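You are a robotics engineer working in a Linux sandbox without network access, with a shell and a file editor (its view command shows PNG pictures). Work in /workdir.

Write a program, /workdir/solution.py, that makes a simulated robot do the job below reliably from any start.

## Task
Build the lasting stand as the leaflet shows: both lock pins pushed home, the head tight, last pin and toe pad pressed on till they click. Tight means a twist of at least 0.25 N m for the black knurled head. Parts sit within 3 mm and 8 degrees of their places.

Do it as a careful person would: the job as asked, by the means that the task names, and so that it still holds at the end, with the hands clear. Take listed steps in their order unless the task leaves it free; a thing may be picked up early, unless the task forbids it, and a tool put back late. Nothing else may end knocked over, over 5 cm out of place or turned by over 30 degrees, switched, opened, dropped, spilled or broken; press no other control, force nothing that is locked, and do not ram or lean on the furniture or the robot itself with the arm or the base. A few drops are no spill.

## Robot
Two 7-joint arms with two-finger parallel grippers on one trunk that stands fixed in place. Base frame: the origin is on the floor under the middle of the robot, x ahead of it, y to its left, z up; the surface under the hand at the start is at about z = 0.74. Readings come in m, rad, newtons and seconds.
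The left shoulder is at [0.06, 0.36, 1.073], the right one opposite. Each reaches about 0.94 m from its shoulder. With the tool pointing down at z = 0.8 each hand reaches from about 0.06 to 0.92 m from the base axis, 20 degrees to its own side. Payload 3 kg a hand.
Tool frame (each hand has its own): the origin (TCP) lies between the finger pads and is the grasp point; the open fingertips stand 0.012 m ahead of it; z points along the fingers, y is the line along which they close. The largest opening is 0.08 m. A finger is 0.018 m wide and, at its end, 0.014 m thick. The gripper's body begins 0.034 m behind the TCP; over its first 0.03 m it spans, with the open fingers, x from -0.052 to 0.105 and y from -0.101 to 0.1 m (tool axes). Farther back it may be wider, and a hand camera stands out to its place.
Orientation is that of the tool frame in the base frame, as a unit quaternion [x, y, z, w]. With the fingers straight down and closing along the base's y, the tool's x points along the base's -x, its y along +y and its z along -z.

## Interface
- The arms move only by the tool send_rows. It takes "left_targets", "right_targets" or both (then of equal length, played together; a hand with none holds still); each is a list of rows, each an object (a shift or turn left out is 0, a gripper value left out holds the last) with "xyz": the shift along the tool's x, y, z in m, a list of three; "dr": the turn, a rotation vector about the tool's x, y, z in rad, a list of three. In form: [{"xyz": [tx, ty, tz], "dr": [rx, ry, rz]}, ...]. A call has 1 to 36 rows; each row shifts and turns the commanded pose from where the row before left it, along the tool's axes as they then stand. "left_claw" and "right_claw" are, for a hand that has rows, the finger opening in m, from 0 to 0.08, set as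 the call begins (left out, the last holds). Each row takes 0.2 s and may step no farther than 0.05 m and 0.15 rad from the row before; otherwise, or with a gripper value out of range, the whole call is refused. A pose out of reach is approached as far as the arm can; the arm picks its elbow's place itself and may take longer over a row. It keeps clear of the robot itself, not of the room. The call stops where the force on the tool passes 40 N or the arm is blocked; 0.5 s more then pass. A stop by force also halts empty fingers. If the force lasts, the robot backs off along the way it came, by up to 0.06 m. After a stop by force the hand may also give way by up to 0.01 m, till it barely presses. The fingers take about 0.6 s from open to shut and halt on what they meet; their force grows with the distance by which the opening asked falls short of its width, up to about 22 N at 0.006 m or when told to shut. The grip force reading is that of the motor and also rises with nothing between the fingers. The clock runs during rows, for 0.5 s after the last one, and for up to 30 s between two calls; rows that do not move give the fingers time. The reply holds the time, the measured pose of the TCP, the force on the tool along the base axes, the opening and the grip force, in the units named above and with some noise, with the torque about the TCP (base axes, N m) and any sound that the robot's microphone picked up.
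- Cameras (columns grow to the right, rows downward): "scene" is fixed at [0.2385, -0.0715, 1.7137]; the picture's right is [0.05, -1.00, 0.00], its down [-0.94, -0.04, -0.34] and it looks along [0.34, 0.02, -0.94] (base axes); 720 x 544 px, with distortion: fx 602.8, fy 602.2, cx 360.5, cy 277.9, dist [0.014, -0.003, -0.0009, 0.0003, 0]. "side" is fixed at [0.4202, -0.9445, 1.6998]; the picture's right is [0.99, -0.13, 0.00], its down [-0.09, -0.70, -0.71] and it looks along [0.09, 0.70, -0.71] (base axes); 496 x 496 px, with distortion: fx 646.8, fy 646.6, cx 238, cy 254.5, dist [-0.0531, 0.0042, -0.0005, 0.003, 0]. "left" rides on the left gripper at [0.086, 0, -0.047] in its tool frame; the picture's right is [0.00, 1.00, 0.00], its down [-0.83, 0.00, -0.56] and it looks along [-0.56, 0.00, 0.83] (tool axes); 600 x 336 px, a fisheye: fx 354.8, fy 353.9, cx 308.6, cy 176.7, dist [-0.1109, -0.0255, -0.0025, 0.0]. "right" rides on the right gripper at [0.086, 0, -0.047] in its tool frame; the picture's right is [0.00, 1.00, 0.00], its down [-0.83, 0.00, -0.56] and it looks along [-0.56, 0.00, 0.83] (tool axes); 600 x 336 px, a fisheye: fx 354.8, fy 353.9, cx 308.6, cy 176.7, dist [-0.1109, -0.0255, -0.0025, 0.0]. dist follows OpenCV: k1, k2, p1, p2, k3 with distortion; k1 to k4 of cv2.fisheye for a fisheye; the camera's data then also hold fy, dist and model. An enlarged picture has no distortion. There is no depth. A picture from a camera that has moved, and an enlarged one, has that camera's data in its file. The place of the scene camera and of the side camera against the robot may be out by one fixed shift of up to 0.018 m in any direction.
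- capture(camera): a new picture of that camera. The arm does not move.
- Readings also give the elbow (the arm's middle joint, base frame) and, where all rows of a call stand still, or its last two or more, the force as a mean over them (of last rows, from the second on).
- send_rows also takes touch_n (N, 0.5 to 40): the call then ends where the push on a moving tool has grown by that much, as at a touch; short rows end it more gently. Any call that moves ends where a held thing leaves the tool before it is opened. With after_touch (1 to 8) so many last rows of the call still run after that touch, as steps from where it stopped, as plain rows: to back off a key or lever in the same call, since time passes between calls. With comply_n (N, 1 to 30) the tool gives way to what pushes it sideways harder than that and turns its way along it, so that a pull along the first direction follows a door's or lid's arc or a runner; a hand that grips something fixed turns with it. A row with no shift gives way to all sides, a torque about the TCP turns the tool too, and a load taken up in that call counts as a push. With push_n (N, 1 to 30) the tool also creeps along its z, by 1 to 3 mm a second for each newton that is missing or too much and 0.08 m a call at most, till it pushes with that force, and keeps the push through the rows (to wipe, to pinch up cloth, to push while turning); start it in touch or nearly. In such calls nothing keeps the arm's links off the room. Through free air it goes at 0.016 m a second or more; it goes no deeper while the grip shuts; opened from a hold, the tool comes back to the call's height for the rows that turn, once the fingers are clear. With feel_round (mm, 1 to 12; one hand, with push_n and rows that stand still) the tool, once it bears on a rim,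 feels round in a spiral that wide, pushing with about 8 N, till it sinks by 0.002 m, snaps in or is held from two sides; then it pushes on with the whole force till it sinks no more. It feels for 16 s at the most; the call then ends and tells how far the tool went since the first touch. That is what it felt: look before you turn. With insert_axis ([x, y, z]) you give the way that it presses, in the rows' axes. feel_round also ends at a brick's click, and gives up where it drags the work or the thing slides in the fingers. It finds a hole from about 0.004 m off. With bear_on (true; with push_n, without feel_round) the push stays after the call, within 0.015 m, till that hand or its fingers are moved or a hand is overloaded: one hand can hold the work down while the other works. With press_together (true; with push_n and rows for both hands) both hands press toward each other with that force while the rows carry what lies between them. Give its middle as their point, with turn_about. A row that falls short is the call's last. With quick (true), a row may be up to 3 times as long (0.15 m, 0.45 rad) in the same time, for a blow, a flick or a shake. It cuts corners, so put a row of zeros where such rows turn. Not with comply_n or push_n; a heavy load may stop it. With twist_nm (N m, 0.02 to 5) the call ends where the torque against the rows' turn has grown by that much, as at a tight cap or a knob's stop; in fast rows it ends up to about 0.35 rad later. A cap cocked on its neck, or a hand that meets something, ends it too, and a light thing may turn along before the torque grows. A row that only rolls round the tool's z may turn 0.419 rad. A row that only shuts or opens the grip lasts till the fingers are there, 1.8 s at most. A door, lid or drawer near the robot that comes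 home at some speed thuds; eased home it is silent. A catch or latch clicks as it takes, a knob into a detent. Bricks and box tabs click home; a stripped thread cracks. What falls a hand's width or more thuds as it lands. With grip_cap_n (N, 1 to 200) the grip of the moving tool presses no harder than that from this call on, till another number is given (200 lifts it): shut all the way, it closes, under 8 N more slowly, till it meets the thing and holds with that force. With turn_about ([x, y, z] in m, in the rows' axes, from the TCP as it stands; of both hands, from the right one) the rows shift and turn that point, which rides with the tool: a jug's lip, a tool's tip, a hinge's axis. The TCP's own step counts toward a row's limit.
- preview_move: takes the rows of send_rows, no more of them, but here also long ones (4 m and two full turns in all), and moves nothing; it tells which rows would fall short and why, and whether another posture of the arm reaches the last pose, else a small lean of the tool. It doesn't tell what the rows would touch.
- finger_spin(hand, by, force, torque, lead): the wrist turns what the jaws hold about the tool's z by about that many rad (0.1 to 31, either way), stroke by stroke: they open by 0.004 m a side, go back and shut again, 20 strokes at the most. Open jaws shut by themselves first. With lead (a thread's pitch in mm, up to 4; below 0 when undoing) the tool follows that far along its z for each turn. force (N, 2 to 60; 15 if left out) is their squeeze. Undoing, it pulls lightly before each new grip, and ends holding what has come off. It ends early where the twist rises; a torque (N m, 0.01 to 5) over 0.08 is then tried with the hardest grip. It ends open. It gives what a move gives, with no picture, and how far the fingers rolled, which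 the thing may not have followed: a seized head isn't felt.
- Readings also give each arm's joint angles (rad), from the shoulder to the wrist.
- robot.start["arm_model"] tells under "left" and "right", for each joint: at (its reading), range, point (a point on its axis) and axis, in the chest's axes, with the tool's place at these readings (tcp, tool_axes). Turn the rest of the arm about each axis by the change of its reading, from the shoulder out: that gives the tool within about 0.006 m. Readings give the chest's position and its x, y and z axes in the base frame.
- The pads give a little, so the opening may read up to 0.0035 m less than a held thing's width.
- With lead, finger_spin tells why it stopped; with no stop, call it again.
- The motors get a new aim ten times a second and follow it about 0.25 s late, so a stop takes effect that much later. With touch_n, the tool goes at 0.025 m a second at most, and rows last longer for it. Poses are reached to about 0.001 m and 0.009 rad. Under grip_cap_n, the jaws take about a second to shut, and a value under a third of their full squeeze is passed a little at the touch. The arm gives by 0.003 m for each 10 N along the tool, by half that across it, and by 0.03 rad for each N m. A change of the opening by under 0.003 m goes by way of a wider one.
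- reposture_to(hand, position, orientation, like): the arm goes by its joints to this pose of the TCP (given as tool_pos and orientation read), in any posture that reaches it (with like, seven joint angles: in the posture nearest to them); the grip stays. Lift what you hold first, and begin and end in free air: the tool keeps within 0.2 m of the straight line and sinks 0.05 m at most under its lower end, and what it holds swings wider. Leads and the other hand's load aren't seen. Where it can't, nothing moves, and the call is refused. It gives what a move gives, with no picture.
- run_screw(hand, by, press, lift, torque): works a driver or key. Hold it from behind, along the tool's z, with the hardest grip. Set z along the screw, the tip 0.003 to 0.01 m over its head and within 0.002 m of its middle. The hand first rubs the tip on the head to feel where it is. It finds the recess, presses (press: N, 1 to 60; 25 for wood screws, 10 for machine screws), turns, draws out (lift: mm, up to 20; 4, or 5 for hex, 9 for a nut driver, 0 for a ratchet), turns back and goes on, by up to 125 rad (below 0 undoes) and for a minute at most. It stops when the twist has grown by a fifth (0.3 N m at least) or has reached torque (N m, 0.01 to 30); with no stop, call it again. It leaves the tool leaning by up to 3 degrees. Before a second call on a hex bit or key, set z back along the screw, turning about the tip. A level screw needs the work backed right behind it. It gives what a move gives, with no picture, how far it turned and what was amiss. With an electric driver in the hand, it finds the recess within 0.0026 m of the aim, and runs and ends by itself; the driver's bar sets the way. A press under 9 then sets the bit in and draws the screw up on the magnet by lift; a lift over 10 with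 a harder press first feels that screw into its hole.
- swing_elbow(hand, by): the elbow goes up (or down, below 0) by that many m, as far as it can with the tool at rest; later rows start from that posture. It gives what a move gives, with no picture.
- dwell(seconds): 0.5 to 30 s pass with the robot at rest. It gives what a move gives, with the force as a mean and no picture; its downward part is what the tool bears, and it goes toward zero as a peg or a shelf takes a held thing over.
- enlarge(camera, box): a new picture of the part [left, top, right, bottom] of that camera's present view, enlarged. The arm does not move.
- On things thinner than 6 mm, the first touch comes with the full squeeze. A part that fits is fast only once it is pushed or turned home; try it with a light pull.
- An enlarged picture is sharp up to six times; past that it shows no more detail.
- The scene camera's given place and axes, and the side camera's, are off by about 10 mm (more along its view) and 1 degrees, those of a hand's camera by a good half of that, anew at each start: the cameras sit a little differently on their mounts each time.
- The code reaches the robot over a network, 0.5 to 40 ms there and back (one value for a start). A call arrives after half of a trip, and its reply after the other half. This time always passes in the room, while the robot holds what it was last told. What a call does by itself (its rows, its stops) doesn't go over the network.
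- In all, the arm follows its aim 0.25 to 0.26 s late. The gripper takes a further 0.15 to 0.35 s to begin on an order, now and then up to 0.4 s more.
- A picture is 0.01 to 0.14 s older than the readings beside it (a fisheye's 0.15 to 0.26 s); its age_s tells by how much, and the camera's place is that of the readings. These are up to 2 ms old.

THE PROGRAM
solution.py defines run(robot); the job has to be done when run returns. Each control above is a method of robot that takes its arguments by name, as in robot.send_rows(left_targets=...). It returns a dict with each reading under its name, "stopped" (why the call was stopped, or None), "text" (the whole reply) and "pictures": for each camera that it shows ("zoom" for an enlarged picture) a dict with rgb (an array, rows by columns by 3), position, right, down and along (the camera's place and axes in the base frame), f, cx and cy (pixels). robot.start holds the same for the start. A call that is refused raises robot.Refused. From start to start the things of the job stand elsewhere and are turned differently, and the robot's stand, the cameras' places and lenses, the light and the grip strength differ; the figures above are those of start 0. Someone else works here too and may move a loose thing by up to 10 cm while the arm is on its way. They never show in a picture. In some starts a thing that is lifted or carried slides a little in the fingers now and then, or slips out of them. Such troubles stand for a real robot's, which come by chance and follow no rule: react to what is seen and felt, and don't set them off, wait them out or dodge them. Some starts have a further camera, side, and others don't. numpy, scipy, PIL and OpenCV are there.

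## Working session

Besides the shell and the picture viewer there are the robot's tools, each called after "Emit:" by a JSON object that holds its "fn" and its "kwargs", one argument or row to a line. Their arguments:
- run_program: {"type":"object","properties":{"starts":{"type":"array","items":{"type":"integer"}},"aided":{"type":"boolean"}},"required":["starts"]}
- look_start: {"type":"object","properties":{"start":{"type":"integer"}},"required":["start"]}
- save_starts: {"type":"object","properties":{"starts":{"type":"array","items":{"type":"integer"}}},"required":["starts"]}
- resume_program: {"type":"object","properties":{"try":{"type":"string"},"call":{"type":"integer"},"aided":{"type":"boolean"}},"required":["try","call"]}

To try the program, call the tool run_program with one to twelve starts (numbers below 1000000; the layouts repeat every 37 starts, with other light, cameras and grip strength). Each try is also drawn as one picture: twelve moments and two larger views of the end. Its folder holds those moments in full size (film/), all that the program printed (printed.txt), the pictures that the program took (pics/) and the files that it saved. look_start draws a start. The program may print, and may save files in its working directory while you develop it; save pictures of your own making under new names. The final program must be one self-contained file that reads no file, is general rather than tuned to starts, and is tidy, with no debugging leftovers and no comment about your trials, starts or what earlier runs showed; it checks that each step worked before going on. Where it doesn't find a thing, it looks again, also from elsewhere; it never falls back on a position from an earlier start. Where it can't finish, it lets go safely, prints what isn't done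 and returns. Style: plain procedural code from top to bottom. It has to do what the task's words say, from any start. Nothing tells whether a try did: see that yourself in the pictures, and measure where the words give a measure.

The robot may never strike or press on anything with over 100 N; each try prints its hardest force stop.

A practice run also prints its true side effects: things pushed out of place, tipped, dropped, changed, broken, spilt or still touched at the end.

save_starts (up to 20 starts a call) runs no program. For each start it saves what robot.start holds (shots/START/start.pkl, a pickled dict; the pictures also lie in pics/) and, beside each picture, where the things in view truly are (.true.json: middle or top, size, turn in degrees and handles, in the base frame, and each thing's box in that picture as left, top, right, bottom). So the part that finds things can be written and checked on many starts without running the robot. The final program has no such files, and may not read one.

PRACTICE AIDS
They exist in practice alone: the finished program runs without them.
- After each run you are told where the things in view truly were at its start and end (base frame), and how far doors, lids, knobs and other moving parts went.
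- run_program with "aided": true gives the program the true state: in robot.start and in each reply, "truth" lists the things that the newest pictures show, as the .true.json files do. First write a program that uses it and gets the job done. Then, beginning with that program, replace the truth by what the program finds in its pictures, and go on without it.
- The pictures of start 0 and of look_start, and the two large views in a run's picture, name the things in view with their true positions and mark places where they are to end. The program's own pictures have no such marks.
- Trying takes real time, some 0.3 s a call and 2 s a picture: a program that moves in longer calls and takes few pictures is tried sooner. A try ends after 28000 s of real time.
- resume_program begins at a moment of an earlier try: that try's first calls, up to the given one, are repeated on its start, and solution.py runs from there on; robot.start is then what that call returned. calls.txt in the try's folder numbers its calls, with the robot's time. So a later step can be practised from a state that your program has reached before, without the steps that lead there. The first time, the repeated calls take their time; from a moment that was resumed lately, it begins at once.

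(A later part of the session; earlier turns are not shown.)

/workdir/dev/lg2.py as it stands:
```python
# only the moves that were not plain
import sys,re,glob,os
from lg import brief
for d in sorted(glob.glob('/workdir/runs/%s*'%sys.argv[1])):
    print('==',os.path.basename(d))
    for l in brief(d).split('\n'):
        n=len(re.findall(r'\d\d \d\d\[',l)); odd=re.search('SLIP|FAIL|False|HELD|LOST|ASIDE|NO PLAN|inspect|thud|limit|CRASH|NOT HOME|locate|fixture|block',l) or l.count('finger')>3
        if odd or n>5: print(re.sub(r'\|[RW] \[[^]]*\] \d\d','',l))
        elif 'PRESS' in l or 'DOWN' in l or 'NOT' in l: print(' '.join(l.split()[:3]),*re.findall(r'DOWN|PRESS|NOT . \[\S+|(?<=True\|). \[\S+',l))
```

Emit:
{"fn": "run_program", "kwargs": {
  "starts": [167,168,169,170,171,172,173,174,175,176,178,199]
}}

```text
start 167: the program ran to its end; ended at 993 s after 709 calls; force stops 0; side effects: none; picture: runs/048_start167/film.png
truly, at the start (base frame, m): steel column middle [0.654, 0.316, 0.823], turned 168.0 degrees; red lock pin middle [0.525, -0.22, 0.765], turned -90.0 degrees; yellow tack holder middle [0.497, 0.14, 0.765], turned -85.0 degrees; brass height ring middle [0.575, 0.203, 0.76], turned -14.0 degrees; blue toe arm middle [0.503, -0.033, 0.775], turned -90.0 degrees; square toe post middle [0.69, -0.23, 0.801], turned -90.0 degrees; white lock pin middle [0.52, -0.29, 0.765], turned -90.0 degrees; black knurled head middle [0.631, -0.199, 0.77], turned 77.0 degrees; steel last pin middle [0.69, -0.33, 0.792], turned -90.0 degrees; rubber toe pad middle [0.438, -0.312, 0.758], turned -105.0 degrees; green cast foot middle [0.625, -0.029, 0.785], turned -90.0 degrees; black heel top piece middle [0.707, -0.457, 0.759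], turned 0.0 degrees; stand kit board middle [0.605, -0.03, 0.759], turned -90.0 degrees; orange heel lift middle [0.703, -0.538, 0.758], turned 0.0 degrees; left-foot cork filler middle [0.813, -0.457, 0.757], turned 0.0 degrees
truly, at the end (base frame, m): steel column middle [0.625, 0.014, 0.846], turned 90.0 degrees; red lock pin middle [0.606, 0.015, 0.799], turned -91.0 degrees; yellow tack holder middle [0.625, 0.05, 0.868], turned -90.0 degrees; brass height ring middle [0.625, 0.013, 0.872], turned -102.0 degrees; blue toe arm middle [0.625, -0.06, 0.898], turned -91.0 degrees; square toe post middle [0.624, -0.137, 0.928], turned -92.0 degrees; white lock pin middle [0.606, -0.137, 0.902], turned -91.0 degrees; black knurled head middle [0.625, 0.012, 0.916], turned -126.0 degrees; steel last pin middle [0.625, 0.012, 0.95], turned -5.0 degrees; rubber toe pad middle [0.624, -0.138, 0.977], turned -91.0 degrees; orange heel lift middle [0.703, -0.538, 0.758], turned 0.0 degrees; black heel top piece middle [0.707, -0.457, 0.759], turned 0.0 degrees
The stand is built.

start 168: the program ran to its end; ended at 862 s after 568 calls; force stops 0; side effects: none; picture: runs/048_start168/film.png
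truly, at the start (base frame, m): steel column middle [0.644, 0.449, 0.823], turned 46.0 degrees; red lock pin middle [0.525, -0.07, 0.765], turned -90.0 degrees; yellow tack holder middle [0.512, 0.44, 0.765], turned 4.0 degrees; brass height ring middle [0.729, 0.398, 0.76], turned 80.0 degrees; blue toe arm middle [0.48, 0.22, 0.775], turned -88.0 degrees; square toe post middle [0.69, -0.08, 0.801], turned -90.0 degrees; white lock pin middle [0.52, -0.14, 0.765], turned -90.0 degrees; black knurled head middle [0.754, 0.029, 0.77], turned 14.0 degrees; steel last pin middle [0.69, -0.18, 0.792], turned -90.0 degrees; rubber toe pad middle [0.522, -0.201, 0.763], turned -28.0 degrees; green cast foot middle [0.625, 0.121, 0.785], turned -90.0 degrees; stand kit board middle [0.605, 0.12, 0.759], turned -90.0 degrees
truly, at the end (base frame, m): steel column middle [0.625, 0.164, 0.846], turned -90.0 degrees; red lock pin middle [0.606, 0.165, 0.799], turned -91.0 degrees; yellow tack holder middle [0.625, 0.2, 0.868], turned -90.0 degrees; brass height ring middle [0.625, 0.163, 0.872], turned 8.0 degrees; blue toe arm middle [0.625, 0.09, 0.898], turned -90.0 degrees; square toe post middle [0.625, 0.012, 0.928], turned -90.0 degrees; white lock pin middle [0.606, 0.013, 0.902], turned -90.0 degrees; black knurled head middle [0.625, 0.162, 0.916], turned 127.0 degrees; steel last pin middle [0.625, 0.162, 0.95], turned -76.0 degrees; rubber toe pad middle [0.625, 0.011, 0.977], turned -90.0 degrees; black heel top piece middle [0.707, -0.307, 0.759], turned 0.0 degrees; orange heel lift middle [0.703, -0.388, 0.758], turned 0.0 degrees
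The stand is built.

start 169: the program ran to its end; ended at 822 s after 561 calls; force stops 0; side effects: none; picture: runs/048_start169/film.png
truly, at the start (base frame, m): steel column middle [0.738, 0.262, 0.823], turned 175.0 degrees; red lock pin middle [0.525, -0.07, 0.765], turned -90.0 degrees; yellow tack holder middle [0.547, 0.382, 0.765], turned 35.0 degrees; brass height ring middle [0.529, 0.267, 0.76], turned -173.0 degrees; blue toe arm middle [0.503, 0.131, 0.775], turned 76.0 degrees; square toe post middle [0.69, -0.08, 0.801], turned -90.0 degrees; white lock pin middle [0.52, -0.14, 0.765], turned -90.0 degrees; black knurled head middle [0.75, -0.129, 0.77], turned -57.0 degrees; steel last pin middle [0.69, -0.18, 0.792], turned -90.0 degrees; rubber toe pad middle [0.446, -0.134, 0.76], turned -76.0 degrees; black heel top piece middle [0.707, -0.307, 0.759], turned 0.0 degrees; green cast foot middle [0.625, 0.121, 0.785], turned -90.0 degrees; left-foot cork filler middle [0.813, -0.307, 0.757], turned 0.0 degrees; stand kit board middle [0.605, 0.12, 0.759], turned -90.0 degrees; orange heel lift middle [0.703, -0.388, 0.758], turned 0.0 degrees; cream heel lift middle [0.783, -0.388, 0.758], turned 0.0 degrees
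truly, at the end (base frame, m): steel column middle [0.625, 0.164, 0.846], turned -90.0 degrees; red lock pin middle [0.606, 0.165, 0.799], turned -91.0 degrees; yellow tack holder middle [0.625, 0.2, 0.868], turned -90.0 degrees; brass height ring middle [0.625, 0.163, 0.872], turned -65.0 degrees; blue toe arm middle [0.625, 0.09, 0.898], turned -91.0 degrees; square toe post middle [0.624, 0.012, 0.928], turned -91.0 degrees; white lock pin middle [0.605, 0.013, 0.902], turned -90.0 degrees; black knurled head middle [0.625, 0.163, 0.916], turned -148.0 degrees; steel last pin middle [0.626, 0.162, 0.95], turned 13.0 degrees; rubber toe pad middle [0.624, 0.011, 0.977], turned 87.0 degrees; orange heel lift middle [0.703, -0.388, 0.758], turned 0.0 degrees; black heel top piece middle [0.707, -0.307, 0.759], turned 0.0 degrees
The stand is built.

start 170: the program ran to its end; ended at 885 s after 610 calls; force stops 0; side effects: none; picture: runs/048_start170/film.png
truly, at the start (base frame, m): steel column middle [0.77, 0.319, 0.823], turned -78.0 degrees; red lock pin middle [0.675, -0.17, 0.765], turned -90.0 degrees; yellow tack holder middle [0.649, 0.306, 0.765], turned 111.0 degrees; brass height ring middle [0.762, 0.224, 0.76], turned -99.0 degrees; blue toe arm middle [0.611, 0.074, 0.775], turned 84.0 degrees; square toe post middle [0.84, -0.18, 0.801], turned -90.0 degrees; white lock pin middle [0.67, -0.24, 0.765], turned -90.0 degrees; black knurled head middle [0.677, -0.371, 0.758], turned -178.0 degrees; steel last pin middle [0.84, -0.28, 0.792], turned -90.0 degrees; rubber toe pad middle [0.774, -0.294, 0.763], turned -54.0 degrees; green cast foot middle [0.775, 0.021, 0.785], turned -90.0 degrees
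truly, at the end (base frame, m): steel column middle [0.774, 0.065, 0.846], turned -91.0 degrees; red lock pin middle [0.754, 0.067, 0.799], turned -92.0 degrees; yellow tack holder middle [0.775, 0.102, 0.868], turned -91.0 degrees; brass height ring middle [0.775, 0.065, 0.872], turned 172.0 degrees; blue toe arm middle [0.772, -0.009, 0.898], turned -92.0 degrees; square toe post middle [0.771, -0.087, 0.928], turned -92.0 degrees; white lock pin middle [0.751, -0.086, 0.902], turned -90.0 degrees; black knurled head middle [0.775, 0.064, 0.916], turned -80.0 degrees; steel last pin middle [0.775, 0.063, 0.95], turned -131.0 degrees; rubber toe pad middle [0.771, -0.088, 0.977], turned 90.0 degrees
The stand is built.

start 171: the program ran to its end; ended at 944 s after 658 calls; force stops 0; side effects: none; picture: runs/048_start171/film.png
truly, at the start (base frame, m): steel column middle [0.657, 0.181, 0.823], turned 20.0 degrees; red lock pin middle [0.525, -0.17, 0.765], turned -90.0 degrees; yellow tack holder middle [0.467, 0.294, 0.765], turned 135.0 degrees; brass height ring middle [0.579, 0.183, 0.76], turned -123.0 degrees; blue toe arm middle [0.475, 0.084, 0.775], turned -64.0 degrees; square toe post middle [0.69, -0.18, 0.801], turned -90.0 degrees; white lock pin middle [0.52, -0.24, 0.765], turned -90.0 degrees; black knurled head middle [0.753, -0.238, 0.77], turned -12.0 degrees; steel last pin middle [0.69, -0.28, 0.792], turned -90.0 degrees; rubber toe pad middle [0.779, -0.073, 0.755], turned 159.0 degrees; black heel top piece middle [0.707, -0.407, 0.759], turned 0.0 degrees; stand kit board middle [0.605, 0.02, 0.759], turned -90.0 degrees; green cast foot middle [0.625, 0.021, 0.785], turned -90.0 degrees; left-foot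 cork filler middle [0.813, -0.407, 0.757], turned 0.0 degrees; orange heel lift middle [0.703, -0.488, 0.758], turned 0.0 degrees; cream heel lift middle [0.783, -0.488, 0.758], turned 0.0 degrees
truly, at the end (base frame, m): steel column middle [0.625, 0.064, 0.846], turned 90.0 degrees; red lock pin middle [0.606, 0.065, 0.799], turned -91.0 degrees; yellow tack holder middle [0.626, 0.1, 0.868], turned -90.0 degrees; brass height ring middle [0.625, 0.062, 0.872], turned -137.0 degrees; blue toe arm middle [0.624, -0.01, 0.898], turned -91.0 degrees; square toe post middle [0.623, -0.088, 0.928], turned -91.0 degrees; white lock pin middle [0.605, -0.087, 0.902], turned -91.0 degrees; black knurled head middle [0.625, 0.062, 0.916], turned -42.0 degrees; steel last pin middle [0.625, 0.061, 0.95], turned -46.0 degrees; rubber toe pad middle [0.623, -0.089, 0.977], turned 90.0 degrees; orange heel lift middle [0.703, -0.488, 0.758], turned 0.0 degrees; black heel top piece middle [0.707, -0.407, 0.759], turned 0.0 degrees
The stand is built.

start 172: the program ran to its end; ended at 1004 s after 610 calls; force stops 0; side effects: none; picture: runs/048_start172/film.png
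truly, at the start (base frame, m): steel column middle [0.547, 0.25, 0.823], turned -26.0 degrees; red lock pin middle [0.525, -0.17, 0.765], turned -90.0 degrees; yellow tack holder middle [0.552, 0.369, 0.765], turned -15.0 degrees; brass height ring middle [0.716, 0.338, 0.76], turned -136.0 degrees; blue toe arm middle [0.424, 0.109, 0.761], turned 95.0 degrees; square toe post middle [0.69, -0.18, 0.801], turned -90.0 degrees; white lock pin middle [0.52, -0.24, 0.765], turned -90.0 degrees; black knurled head middle [0.522, 0.007, 0.77], turned -63.0 degrees; steel last pin middle [0.69, -0.28, 0.792], turned -90.0 degrees; rubber toe pad middle [0.749, -0.169, 0.763], turned 171.0 degrees; green cast foot middle [0.625, 0.021, 0.785], turned -90.0 degrees; stand kit board middle [0.605, 0.02, 0.759], turned -90.0 degrees; stand leaflet middle [0.936, 0.164, 0.873], turned -82.0 degrees; black heel top piece middle [0.708, -0.407, 0.759], turned 0.0 degrees; left-foot cork filler middle [0.814, -0.406, 0.757], turned 0.0 degrees
truly, at the end (base frame, m): steel column middle [0.625, 0.064, 0.846], turned -90.0 degrees; red lock pin middle [0.605, 0.065, 0.799], turned -89.0 degrees; yellow tack holder middle [0.625, 0.1, 0.868], turned -90.0 degrees; brass height ring middle [0.625, 0.063, 0.872], turned -175.0 degrees; blue toe arm middle [0.623, -0.01, 0.898], turned -91.0 degrees; square toe post middle [0.621, -0.088, 0.928], turned 89.0 degrees; white lock pin middle [0.602, -0.086, 0.902], turned -92.0 degrees; black knurled head middle [0.624, 0.063, 0.916], turned 172.0 degrees; steel last pin middle [0.624, 0.062, 0.95], turned -154.0 degrees; rubber toe pad middle [0.621, -0.089, 0.977], turned 89.0 degrees; orange heel lift middle [0.703, -0.488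, 0.758], turned 0.0 degrees; black heel top piece middle [0.708, -0.407, 0.759], turned 0.0 degrees
The stand is built.

start 173: the program ran to its end; ended at 934 s after 612 calls; force stops 0; side effects: none; picture: runs/048_start173/film.png
truly, at the start (base frame, m): steel column middle [0.638, 0.211, 0.823], turned -7.0 degrees; red lock pin middle [0.625, -0.12, 0.765], turned -90.0 degrees; yellow tack holder middle [0.634, 0.395, 0.765], turned -153.0 degrees; brass height ring middle [0.534, 0.252, 0.746], turned -58.0 degrees; blue toe arm middle [0.603, 0.067, 0.775], turned -90.0 degrees; square toe post middle [0.79, -0.13, 0.801], turned -90.0 degrees; white lock pin middle [0.62, -0.19, 0.765], turned -90.0 degrees; black knurled head middle [0.682, -0.32, 0.759], turned 1.0 degrees; steel last pin middle [0.79, -0.23, 0.792], turned -90.0 degrees; rubber toe pad middle [0.74, -0.247, 0.763], turned 178.0 degrees; green cast foot middle [0.725, 0.071, 0.785], turned -90.0 degrees; stand kit board middle [0.705, 0.07, 0.759], turned -90.0 degrees; black heel top piece middle [0.807, -0.357, 0.759], turned 0.0 degrees; stand leaflet middle [0.974, 0.203, 0.873], turned -92.0 degrees
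truly, at the end (base frame, m): steel column middle [0.726, 0.114, 0.846], turned -90.0 degrees; red lock pin middle [0.705, 0.115, 0.799], turned -91.0 degrees; yellow tack holder middle [0.726, 0.151, 0.868], turned -90.0 degrees; brass height ring middle [0.726, 0.113, 0.872], turned -32.0 degrees; blue toe arm middle [0.726, 0.04, 0.898], turned -90.0 degrees; square toe post middle [0.726, -0.037, 0.928], turned -90.0 degrees; white lock pin middle [0.707, -0.036, 0.902], turned -91.0 degrees; black knurled head middle [0.726, 0.113, 0.916], turned 66.0 degrees; steel last pin middle [0.726, 0.112, 0.95], turned -72.0 degrees; rubber toe pad middle [0.726, -0.038, 0.977], turned -90.0 degrees
The stand is built.

start 174: the program ran to its end; ended at 1053 s after 669 calls; force stops 0; side effects: none; picture: runs/048_start174/film.png
truly, at the start (base frame, m): steel column middle [0.583, 0.302, 0.823], turned -108.0 degrees; red lock pin middle [0.625, -0.22, 0.765], turned -90.0 degrees; yellow tack holder middle [0.69, 0.305, 0.765], turned 112.0 degrees; brass height ring middle [0.838, 0.095, 0.76], turned -87.0 degrees; blue toe arm middle [0.533, 0.059, 0.767], turned -91.0 degrees; square toe post middle [0.79, -0.23, 0.801], turned -90.0 degrees; white lock pin middle [0.62, -0.29, 0.765], turned -90.0 degrees; black knurled head middle [0.871, -0.125, 0.763], turned 74.0 degrees; steel last pin middle [0.79, -0.33, 0.792], turned -90.0 degrees; rubber toe pad middle [0.701, -0.22, 0.763], turned 15.0 degrees; green cast foot middle [0.725, -0.029, 0.785], turned -90.0 degrees; stand kit board middle [0.705, -0.03, 0.759], turned -90.0 degrees; stand leaflet middle [1.019, 0.132, 0.873], turned -86.0 degrees
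truly, at the end (base frame, m): steel column middle [0.725, 0.014, 0.846], turned 90.0 degrees; red lock pin middle [0.706, 0.015, 0.799], turned -89.0 degrees; yellow tack holder middle [0.725, 0.051, 0.868], turned -90.0 degrees; brass height ring middle [0.725, 0.013, 0.872], turned -140.0 degrees; blue toe arm middle [0.724, -0.06, 0.898], turned -91.0 degrees; square toe post middle [0.722, -0.138, 0.928], turned -92.0 degrees; white lock pin middle [0.704, -0.136, 0.902], turned -91.0 degrees; black knurled head middle [0.725, 0.013, 0.916], turned 55.0 degrees; steel last pin middle [0.725, 0.012, 0.95], turned -52.0 degrees; rubber toe pad middle [0.722, -0.139, 0.977], turned -91.0 degrees
The stand is built.

start 175: the program ran to its end; ended at 973 s after 659 calls; force stops 2, the hardest at 40 N; side effects: none; picture: runs/048_start175/film.png
truly, at the start (base frame, m): steel column middle [0.573, 0.084, 0.823], turned -134.0 degrees; red lock pin middle [0.625, -0.27, 0.765], turned -90.0 degrees; yellow tack holder middle [0.634, 0.234, 0.765], turned 37.0 degrees; brass height ring middle [0.523, 0.148, 0.746], turned 117.0 degrees; blue toe arm middle [0.83, 0.012, 0.775], turned -85.0 degrees; square toe post middle [0.79, -0.28, 0.801], turned -90.0 degrees; white lock pin middle [0.62, -0.34, 0.765], turned -90.0 degrees; black knurled head middle [0.538, 0.003, 0.763], turned 76.0 degrees; steel last pin middle [0.79, -0.38, 0.792], turned -90.0 degrees; rubber toe pad middle [0.712, -0.431, 0.763], turned 81.0 degrees; stand kit board middle [0.705, -0.08, 0.759], turned -90.0 degrees; green cast foot middle [0.725, -0.079, 0.785], turned -90.0 degrees
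truly, at the end (base frame, m): steel column middle [0.728, -0.036, 0.846], turned -89.0 degrees; red lock pin middle [0.709, -0.036, 0.8], turned -89.0 degrees; yellow tack holder middle [0.727, 0.0, 0.868], turned -88.0 degrees; brass height ring middle [0.728, -0.037, 0.872], turned 138.0 degrees; blue toe arm middle [0.729, -0.11, 0.898], turned -89.0 degrees; square toe post middle [0.73, -0.188, 0.928], turned -90.0 degrees; white lock pin middle [0.711, -0.187, 0.902], turned -91.0 degrees; black knurled head middle [0.728, -0.038, 0.916], turned -134.0 degrees; steel last pin middle [0.728, -0.039, 0.95], turned -71.0 degrees; rubber toe pad middle [0.73, -0.189, 0.977], turned 91.0 degrees
The stand is built.

start 176: the program ran to its end; ended at 938 s after 690 calls; force stops 0; side effects: none; picture: runs/048_start176/film.png
truly, at the start (base frame, m): steel column middle [0.645, 0.126, 0.823], turned 131.0 degrees; red lock pin middle [0.625, -0.22, 0.765], turned -90.0 degrees; yellow tack holder middle [0.667, 0.32, 0.765], turned 170.0 degrees; brass height ring middle [0.808, 0.311, 0.76], turned -132.0 degrees; blue toe arm middle [0.522, 0.059, 0.761], turned -94.0 degrees; square toe post middle [0.79, -0.23, 0.801], turned -90.0 degrees; white lock pin middle [0.62, -0.29, 0.765], turned -90.0 degrees; black knurled head middle [0.528, -0.296, 0.756], turned 114.0 degrees; steel last pin middle [0.79, -0.33, 0.792], turned -90.0 degrees; rubber toe pad middle [0.714, -0.42, 0.749], turned -8.0 degrees
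truly, at the end (base frame, m): steel column middle [0.725, 0.014, 0.846], turned -90.0 degrees; red lock pin middle [0.706, 0.015, 0.799], turned -91.0 degrees; yellow tack holder middle [0.725, 0.05, 0.868], turned -90.0 degrees; brass height ring middle [0.725, 0.013, 0.872], turned -134.0 degrees; blue toe arm middle [0.724, -0.06, 0.898], turned -91.0 degrees; square toe post middle [0.723, -0.138, 0.928], turned -91.0 degrees; white lock pin middle [0.704, -0.137, 0.902], turned -91.0 degrees; black knurled head middle [0.725, 0.013, 0.916], turned 178.0 degrees; steel last pin middle [0.725, 0.012, 0.95], turned -68.0 degrees; rubber toe pad middle [0.723, -0.139, 0.977], turned -91.0 degrees
The stand is built.

start 178: the program ran to its end; ended at 858 s after 587 calls; force stops 0; side effects: none; picture: runs/048_start178/film.png
truly, at the start (base frame, m): steel column middle [0.717, 0.273, 0.823], turned -77.0 degrees; red lock pin middle [0.525, -0.22, 0.765], turned -90.0 degrees; yellow tack holder middle [0.582, 0.205, 0.765], turned 53.0 degrees; brass height ring middle [0.447, 0.136, 0.756], turned 130.0 degrees; blue toe arm middle [0.503, -0.033, 0.775], turned -90.0 degrees; square toe post middle [0.69, -0.23, 0.801], turned -90.0 degrees; white lock pin middle [0.52, -0.29, 0.765], turned -90.0 degrees; black knurled head middle [0.775, -0.347, 0.763], turned -152.0 degrees; steel last pin middle [0.69, -0.33, 0.792], turned -90.0 degrees; rubber toe pad middle [0.608, -0.211, 0.763], turned 32.0 degrees; black heel top piece middle [0.708, -0.457, 0.759], turned 0.0 degrees; orange heel lift middle [0.703, -0.538, 0.758], turned 0.0 degrees; left-foot cork filler middle [0.814, -0.456, 0.757], turned 0.0 degrees; cream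 heel lift middle [0.783, -0.538, 0.758], turned 0.0 degrees; stand kit board middle [0.605, -0.03, 0.759], turned -90.0 degrees; green cast foot middle [0.625, -0.029, 0.785], turned -90.0 degrees
truly, at the end (base frame, m): steel column middle [0.625, 0.014, 0.846], turned -90.0 degrees; red lock pin middle [0.605, 0.015, 0.799], turned -89.0 degrees; yellow tack holder middle [0.625, 0.05, 0.868], turned -90.0 degrees; brass height ring middle [0.624, 0.013, 0.872], turned 106.0 degrees; blue toe arm middle [0.623, -0.06, 0.898], turned -91.0 degrees; square toe post middle [0.621, -0.137, 0.928], turned -91.0 degrees; white lock pin middle [0.603, -0.137, 0.902], turned -91.0 degrees; black knurled head middle [0.625, 0.013, 0.916], turned -173.0 degrees; steel last pin middle [0.625, 0.012, 0.95], turned -74.0 degrees; rubber toe pad middle [0.621, -0.139, 0.977], turned -91.0 degrees; orange heel lift middle [0.703, -0.538, 0.758], turned 0.0 degrees; black heel top piece middle [0.708, -0.457, 0.759], turned 0.0 degrees
The stand is built.

start 199: the program ran to its end; ended at 978 s after 741 calls; force stops 1, the hardest at 40 N; side effects: none; picture: runs/048_start199/film.png
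truly, at the start (base frame, m): steel column middle [0.734, 0.174, 0.823], turned 120.0 degrees; red lock pin middle [0.525, -0.07, 0.765], turned -90.0 degrees; yellow tack holder middle [0.573, 0.473, 0.765], turned -10.0 degrees; brass height ring middle [0.529, 0.315, 0.76], turned -11.0 degrees; blue toe arm middle [0.749, -0.029, 0.775], turned -89.0 degrees; square toe post middle [0.69, -0.08, 0.801], turned -90.0 degrees; white lock pin middle [0.52, -0.14, 0.765], turned -90.0 degrees; black knurled head middle [0.627, -0.123, 0.77], turned -56.0 degrees; steel last pin middle [0.69, -0.18, 0.792], turned -90.0 degrees; rubber toe pad middle [0.772, -0.221, 0.757], turned 138.0 degrees; green cast foot middle [0.625, 0.121, 0.785], turned -90.0 degrees; black heel top piece middle [0.707, -0.307, 0.759], turned 0.0 degrees; stand kit board middle [0.605, 0.12, 0.759], turned -90.0 degrees; orange heel lift middle [0.703, -0.388, 0.758], turned 0.0 degrees; left-foot cork filler middle [0.813, -0.307, 0.757], turned 0.0 degrees
truly, at the end (base frame, m): steel column middle [0.63, 0.162, 0.846], turned 89.0 degrees; red lock pin middle [0.612, 0.163, 0.8], turned -92.0 degrees; yellow tack holder middle [0.631, 0.198, 0.868], turned -92.0 degrees; brass height ring middle [0.63, 0.161, 0.872], turned 29.0 degrees; blue toe arm middle [0.629, 0.088, 0.898], turned -92.0 degrees; square toe post middle [0.626, 0.011, 0.928], turned -93.0 degrees; white lock pin middle [0.608, 0.011, 0.902], turned -91.0 degrees; black knurled head middle [0.63, 0.16, 0.916], turned 13.0 degrees; steel last pin middle [0.63, 0.16, 0.95], turned -68.0 degrees; rubber toe pad middle [0.626, 0.009, 0.977], turned 87.0 degrees; orange heel lift middle [0.703, -0.388, 0.758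], turned 0.0 degrees; black heel top piece middle [0.707, -0.307, 0.759], turned 0.0 degrees
The stand is built.
```

```bash
cd /workdir/dev; python3 lg2.py 048 | sed -E 's/(inspect [a-z ]+ [0-9]+ \[[^]]*\]\|){3,}/INSPECTS|/g' | cut -c1-500
```

```text
== 048_start167
50 column left [-0 0 109] w18 0>0:l SLIP|travel False left [17.2 187.2 -31.3] joints [0.1 0.4 0.1 2 -0.1 0.7 -0.8] dev [-0.4 -0.1 0.1 0.3 -0.1 -0.2 -1.4]|inspect column 18 [18 187 114]|
251 head right DOWN
362 ring left [0 -0 15] w40 -1>-0:pick False 17 op 55.50 gf 10|inspect ring 52 [-47 202 4]|
376 ring left [-0 0 15] w40 1>1:l SLIP|travel False left [-22.1 165.3 -70.1] joints [0.1 0.4 0.2 2.1 -0.1 0.6 0.7] dev [-0.4 -0.1 0.2 0.4 -0.1 -0.3 1.8]|inspect ring 19 [-22 164 110]|
904 pad left NOT W [2.2 NOT W [2.1
957 white pin PRESS W [0.9
== 048_start168
154 red pin DOWN
745 white pin NOT W [8.5 NOT W [8.5
788 white pin PRESS W [1.1
== 048_start169
701 white pin NOT W [7.9 NOT W [8
741 white pin PRESS W [1
== 048_start170
50 ring left DOWN
423 head right DOWN
== 048_start171
50 pad right DOWN
144 column left [-0 0 109] w18 -0>0:l SLIP|travel False left [14.7 51.1 7.8] joints [0.1 0.4 0.3 1.9 -0.1 0.9 -0.1] dev [-0.4 -0 0.3 0 -0.2 0 -0.6]|inspect column 33 [15 51 153]|
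451 head right [0 0 19] w37 -0>-0:r SLIP|travel False right [91.7 -213 -58.9] joints [0.4 0.6 -0.1 1.6 0.1 0.9 -2.1] dev [-0.2 0 -0.1 0.1 0.1 -0.1 -2.2]|inspect head 48 [91 -213 132]|
800 white pin left [0 -6.4 18.4] w22 44>45:84 92[37.2 1.9 0.8]|84 91[25.5 1.4 0.3]|84 92[26.9 0.1 0.2]|l 2.00 |82 92[19.6 0.7 0.2]|82 91[14.5 0.7 0.1]|l 2.20 |80 91[2.4 0.9 0.3]|NOT W [2.6 1.1 3.5] 77|NOT W [2.5 1 3.3] 77|
864 white pin PRESS W [0.9
== 048_start172
50 pad right DOWN
372 arm right DOWN
479 head left [0 0 19] w37 -1>1:85 65[21.8 1.1 0.7]|83 73[8 0.8 0.5]|l 4.00 |83 71[6 0 0.5]|l sank|84 74[0.4 2.2 1.1]|finger l None op 56.6 18.50|finger l None op 55.5 15.71|finger l None op 55.6 15.71|finger l TIGHT op 57.6 30|HOME head [0.8 1.1 1.1] 85|
870 white pin NOT W [5 NOT W [5
925 white pin PRESS W [1
== 048_start173
407 head right DOWN
780 white pin NOT W [2 NOT W [2
865 white pin PRESS W [1
== 048_start174
50 ring left DOWN
135 head right DOWN
860 white pin NOT W [5.8 NOT W [5.8
945 white pin PRESS W [1
976 pad right [0 -1.6 17.9] w30 -10>-10:r SLIP thud|travel False right [-18.3 -71 -36.5] joints [0.6 0.5 -0.4 1.7 0.4 1 -1.7] dev [0.2 0 -0.4 0 0.5 0.2 -2.1]|
== 048_start175
50 arm right DOWN
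383 arm right [0 -37.5 17.4] w22 -5>-5:r SLIP thud|travel False right [-32.7 -28.5 11.3] joints [-0.2 0.6 0.7 1.6 -0.4 1 -0.2] dev [-0.6 -0 0.7 0.2 -0.5 0 1]|
428 arm right [0 -37.5 17.4] w22 -10>-5:92 74[49.7 3.1 0.4]|92 76[41 0.2 0.5]|93 73[23.2 0.6 0.3]|r 2.00 |91 64[17.2 0.3 0.2]|r 2.33 |92 61[11.1 1.4 0.2]|r 2.67 |91 68[1.1 0.2 0.3]|HOME arm [2.2 0.5 3.8] 95|
489 head right [0 -0 19] w37 29>0:86 71[19.1 1.2 0.9]|84 72[8.8 0.2 0.4]|r 4.00 |84 75[4.5 0.6 0.2]|r sank|84 72[-0.1 2.2 1]|finger r the force on the tool passed its limit at 40 N (the readings are from after the stop) op 48.2 00|finger r None op 55.3 16.75|finger r None op 55.3 15.53|finger r the force on the tool passed its limit at 40 N (the readings are from after the stop) op 37.6 00|finger r TIGHT op 57.8 5.88|HOME head [0.4 0.5 0.3] 85|NOT R [4.5 0.9 2.8] 83|NOT R [4.5 1 2.9] 83|
715 red pin PRESS R [0.8
845 white pin DOWN
== 048_start176
315 arm left [0 -35.5 28.5] w22 -5>-5:l SLIP|travel False left [-137.5 81.7 -75] joints [0.1 0.5 0.4 2 -0.1 0.7 -1] dev [-0.4 -0.3 0.4 0.9 -0.2 -0.5 0]|inspect arm 41 [-139 8 120]|
358 arm left DOWN
771 white pin DOWN
808 white pin NOT W [6.6 NOT W [6.6
862 white pin PRESS W [1
== 048_start178
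199 holder right [0 29.2 15] w24 5>5:r SLIP|travel False right [-24.7 117.8 -85.5] joints [0.6 0.9 0.3 1.3 -0.3 0.9 -2.4] dev [-0.1 0.3 0.3 -0.2 -0.2 -0.1 -1.5]|
419 head right DOWN
== 048_start199
inspect pad 33 [-3 -300 24]|inspect pad 36 [-231 159 6]|
154 red pin NOT R [2 NOT R [2.1
220 red pin PRESS R [0.8
247 holder left [0 29.4 18] w24 -5>-5:pick False 12 op 39.90 gf 10|inspect holder 25 [-54 310 9]|
277 holder left NOT R [7.7 NOT R [7.6
330 red pin PRESS R [0.8
402 arm left [0 -37.8 20.4] w22 5>5:l SLIP|
490 head left [0 -0 19] w37 1>1:85 71[18.7 2.1 0.6]|85 75[8.8 0.5 0.2]|l 4.00 |84 77[5.3 0.4 0.2]|l the force on the tool passed its limit at 40 N (the readings are from after the stop); the commanded pose is now the mea|76 62[1.8 3.8 1.1]|finger l None op 56.7 18.33|finger l None op 56.7 15.71|finger l TIGHT op 56.7 4.42|HOME head [1.2 0.6 0.3] 87|NOT R [2.4 1.1 2.7] 82|NOT R [2.4 1.2 2.8] 83|
720 red pin PRESS R [0.9
854 white pin NOT W [6.1 NOT W [6.1
902 white pin PRESS W [1.1
```

```bash
cd /workdir && dev/mk.sh final && wc -l solution.py && python3 -m pyflakes solution.py; cat dev/mk.sh; ls dev/src; diff -r dev/src dev/src_048 && echo same
```

```text
1793 solution.py
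#!/bin/bash
cd /workdir/dev
if [ "$1" = final ]; then cat src/*.py > ../solution.py; else cat src/*.py debug.py > ../solution.py; fi
if [ -n "$1" ] && [ "$1" != final ]; then sed -i "s#^RESUME=None#RESUME='/workdir/runs/$1'#" ../solution.py; fi
python3 -m py_compile ../solution.py; python3 -m pyflakes ../solution.py 2>/dev/null | head; rm -rf ../__pycache__
a_shapes.py
b_arms.py
c_seeing.py
d_finding.py
e_planning.py
f_handling.py
g_job.py
same
python3.13: No module named pyflakes
```

```bash
cd /workdir && cat dev/src/g_job.py
```

```text
# ---------------------------------------------------------------- the job

STAND_MIDDLE = np.array([0, -50, 80])


def prepare(robot):
    start = robot.start
    body, finger = gripper_shapes()
    mounts = {hand: Record(pose=HAND_CAMERA) for hand in HANDS}
    mounts["scene"] = Record(pose=camera_pose(start["pictures"]["scene"]))
    things = {name: Record(name=name, shape=shape, pose=None, grip=None, seated=False, fast=False)
              for name, shape in kit_shapes().items()}
    job = Record(robot=robot, reading=dict(start), overviews=[], clicks=0, things=things, mounts=mounts,
                 body=body, finger=finger, failures={hand: [] for hand in HANDS},
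                 arms={hand: read_arm(start, hand) for hand in HANDS})
    for name in STEPS:
        things[name].grips = list_grips(job, things[name])
    return job


def find_foot(job):
    """Finds the foot anywhere in front of the robot, with whichever camera shows it."""
    return any(find_fixture(job, [camera], job.things["foot"], WORK_PLACE, 240) > 0.55 for camera in CAMERAS)


def calibrate(job):
    """Finds the foot and the board, and from views of them how each camera really sits on its mount."""
    foot, board = job.things["foot"], job.things["board"]
    for hand in HANDS:
        glide(job, hand, sweep(job, hand, watch_pose(job, hand)), 42, rests=2)
    if not find_foot(job):
        return False
    place, views, board.pose = middle_of(foot), [], pose(foot.pose[:3, 3])
    for hand in HANDS:
        for goal in calibration_poses(job, hand):
            glide(job, hand, sweep(job, hand, goal), 42, rests=2)
            views += look(job, [hand], place, 125)
        glide(job, hand, sweep(job, hand, watch_pose(job, hand)), 42, rests=2)
        straighten(job, hand, watch_pose(job, hand))
    views += look(job, CAMERAS, place, 135)
    for view in views:
        seen = Record(name="foot", shape=foot.shape)
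        coarse = sketch(resampled(view, 2), foot)
        seen.pose = scan([coarse], foot.shape, foot.pose @ about(Z, [-3, 0, 3]), lattice((45, 45, 0), 3))[0][0]
        view.pose = inv(eye_of(view)) @ foot.pose @ inv(seen.pose) @ eye_of(view)
        adjust(job, [view], [foot], [unknown(view, 10, 1)], (5, 3, 2, 1.5, 1, 0.7, 0.5))
    unknowns = [level(foot), unknown(job.mounts["scene"], 15, 1), *(unknown(job.mounts[h], 6, 0.5) for h in HANDS)]
    board.pose = None
    adjust(job, views, [foot], [*unknowns, *map(wobble, views)], (1, 1, 0.7, 0.5))
    board.pose = foot.pose
    views += [view for tile in table_tiles(job) for view in look(job, ["scene"], tile, 260)]
    adjust(job, views, [board], [level(board)], (6, 3, 2))
    adjust(job, views, [foot, board], [*unknowns, level(board), *map(wobble, views)], (1.5, 1, 0.7, 0.5))
    job.things["label"].pose = board.pose
    return share_shown(job, views, foot) > 0.6


def find_neighbour(job, thing):
    """Finds the leaflet behind the board, or the tray of heels to its right."""
    place = {"leaflet": (300, 60, TABLE - BOARD), "tray": (200, -570, TABLE - BOARD)}[thing.name]
    find_fixture(job, CAMERAS, thing, moved(job.things["board"].pose, np.array(place)), 60)


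def search(job, part):
    """Finds a part, which may have slid on toward its seat. If it doesn't show from where the hands wait,
    they look from above the board."""
    last, hints = part.pose, []
    if is_engaged(job, part):
        seat = nearest_fold(part.shape, seat_of(job, part), part.pose)
        hints = seat @ pose(np.outer(np.arange(0, off_goal(part, seat)[0] - 2, 5), Z))
    found = locate(job, part, hints)
    for hand in HANDS:
        for x in (-120, 0):
            if not found:
                side = np.sign(job.arms[hand].points[0, 1])
                above = job.things["board"].pose @ pose((x, side * 220 - 45, 330))
                travel(job, hand, above @ about(Y, -25) @ DOWN)
                part.pose = last
                found = locate(job, part, hints)
                park(job, hand)
    return found


def take_stock(job):
    """Finds everything on the table; the post and the last pin are looked for in the rack's holes first."""
    things = job.things
    for name in ("leaflet", "tray"):
        find_neighbour(job, things[name])
    for name in ("post", "last pin", "arm", "holder", "red pin", "ring", "column", "pad", "head", "white pin"):
        if name in RACK_HOLES:
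            things[name].pose = things["board"].pose @ pose(RACK_HOLES[name])
        locate(job, things[name])
    return all([things[name].pose is not None or search(job, things[name]) for name in STEPS])


def review(job):
    """Sees whether everything still is where it was, and finds again what is not."""
    foot = job.things["foot"]
    built = [thing for thing in job.things.values() if thing.seated]
    views, before = look(job, CAMERAS, moved(foot.pose, STAND_MIDDLE), 160), foot.pose
    share, nearby = refit(job, views, foot), foot.pose
    if share < 0.55:
        find_fixture(job, CAMERAS, foot, before[:3, 3], 120)
        views = look(job, CAMERAS, moved((foot.pose + before) / 2, STAND_MIDDLE), 180)
        if refit(job, views, foot) <= share:
            foot.pose = nearby
    for part in built:
        part.pose = foot.pose @ inv(before) @ part.pose
    for part in built:
        refit(job, views, part)
    views = [view for tile in table_tiles(job) for view in look(job, ["scene"], tile, 260)]
    for name in ("leaflet", "tray", *STEPS):
        thing = job.things[name]
        if not thing.seated and thing.pose is not None and share_shown(job, views, thing) < 0.3:
            (locate if name in STEPS else find_neighbour)(job, thing)


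def is_home(job, part):
    """Looks closely whether a part sits in its seat, and is fast if it has to be."""
    if not is_engaged(job, part):
        return False
    parent = job.things[STEPS[part.name].parent]
    views = look(job, CAMERAS, part.pose[:3, 3], 50 + part.shape.radius / 2)
    if part.name in LOCK_PINS:
        crept_out = part.pose @ pose(np.outer(np.arange(0, 17, 4), Z))
        shown = refit(job, views, parent) > 0.4 and best_fit(job, views, part, crept_out) > 0.55
    else:
        shown = refit(job, views, part) > 0.5
    if not shown:
        return False
    compare(job, views, part, parent)
    if part.shape.folds == 2:
        part.pose = nearest_fold(part.shape, part.pose, seat_of(job, part))
    short, beside, turn = off_goal(part, seat_of(job, part))
    fast = part.fast or part.name not in ("head", *CLICKING)
    return fast and short < STEPS[part.name].slack and beside < 6 and turn < 8


def fit_part(job, part):
    """Brings a part into its seat, in as many moves as that takes."""
    part.seated = is_home(job, part)
    for _ in range(12):
        if part.seated:
            break
        review(job)
        found = search(job, part)
        part.seated = is_home(job, part)
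        if part.seated or not found:
            break
        move = plan_move(job, part) or plan_clearing(job, part) or plan_rescue(job, part)
        if not move:
            break
        carry_out(job, move)
        part.seated = search(job, move.part) and is_home(job, part)
    return part.seated


def make_room(job, names):
    """Moves those of these parts to the front that could not be reached once the stand is in the way."""
    for part in map(job.things.get, names):
        for _ in range(6):
            if part.pose is None and not search(job, part):
                break
            move = plan_move(job, part)
            if not move and job.things["column"].seated and will_be_shut_in(job, part):
                move = plan_clearing(job, part) or plan_rescue(job, part)
            if not move:
                break
            carry_out(job, move)
            search(job, move.part)


def build(job):
    """Takes the leaflet's steps in order. The lock pins sit loosely, so they are checked again after each step
    and at the end."""
    for done, name in enumerate(STEPS):
        if name in BULKY:
            make_room(job, list(STEPS)[done + 1:])
        pins = [pin for pin in LOCK_PINS if job.things[pin].seated]
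        if not all(fit_part(job, job.things[part]) for part in (name, *pins)):
            return
    for pin in LOCK_PINS:
        fit_part(job, job.things[pin])


def run(robot):
    job = prepare(robot)
    if calibrate(job) and take_stock(job):
        build(job)
    missing = [name for name in STEPS if not job.things[name].seated]
    print("Not done: " + ", ".join(missing) if missing else "The stand is built.")
```

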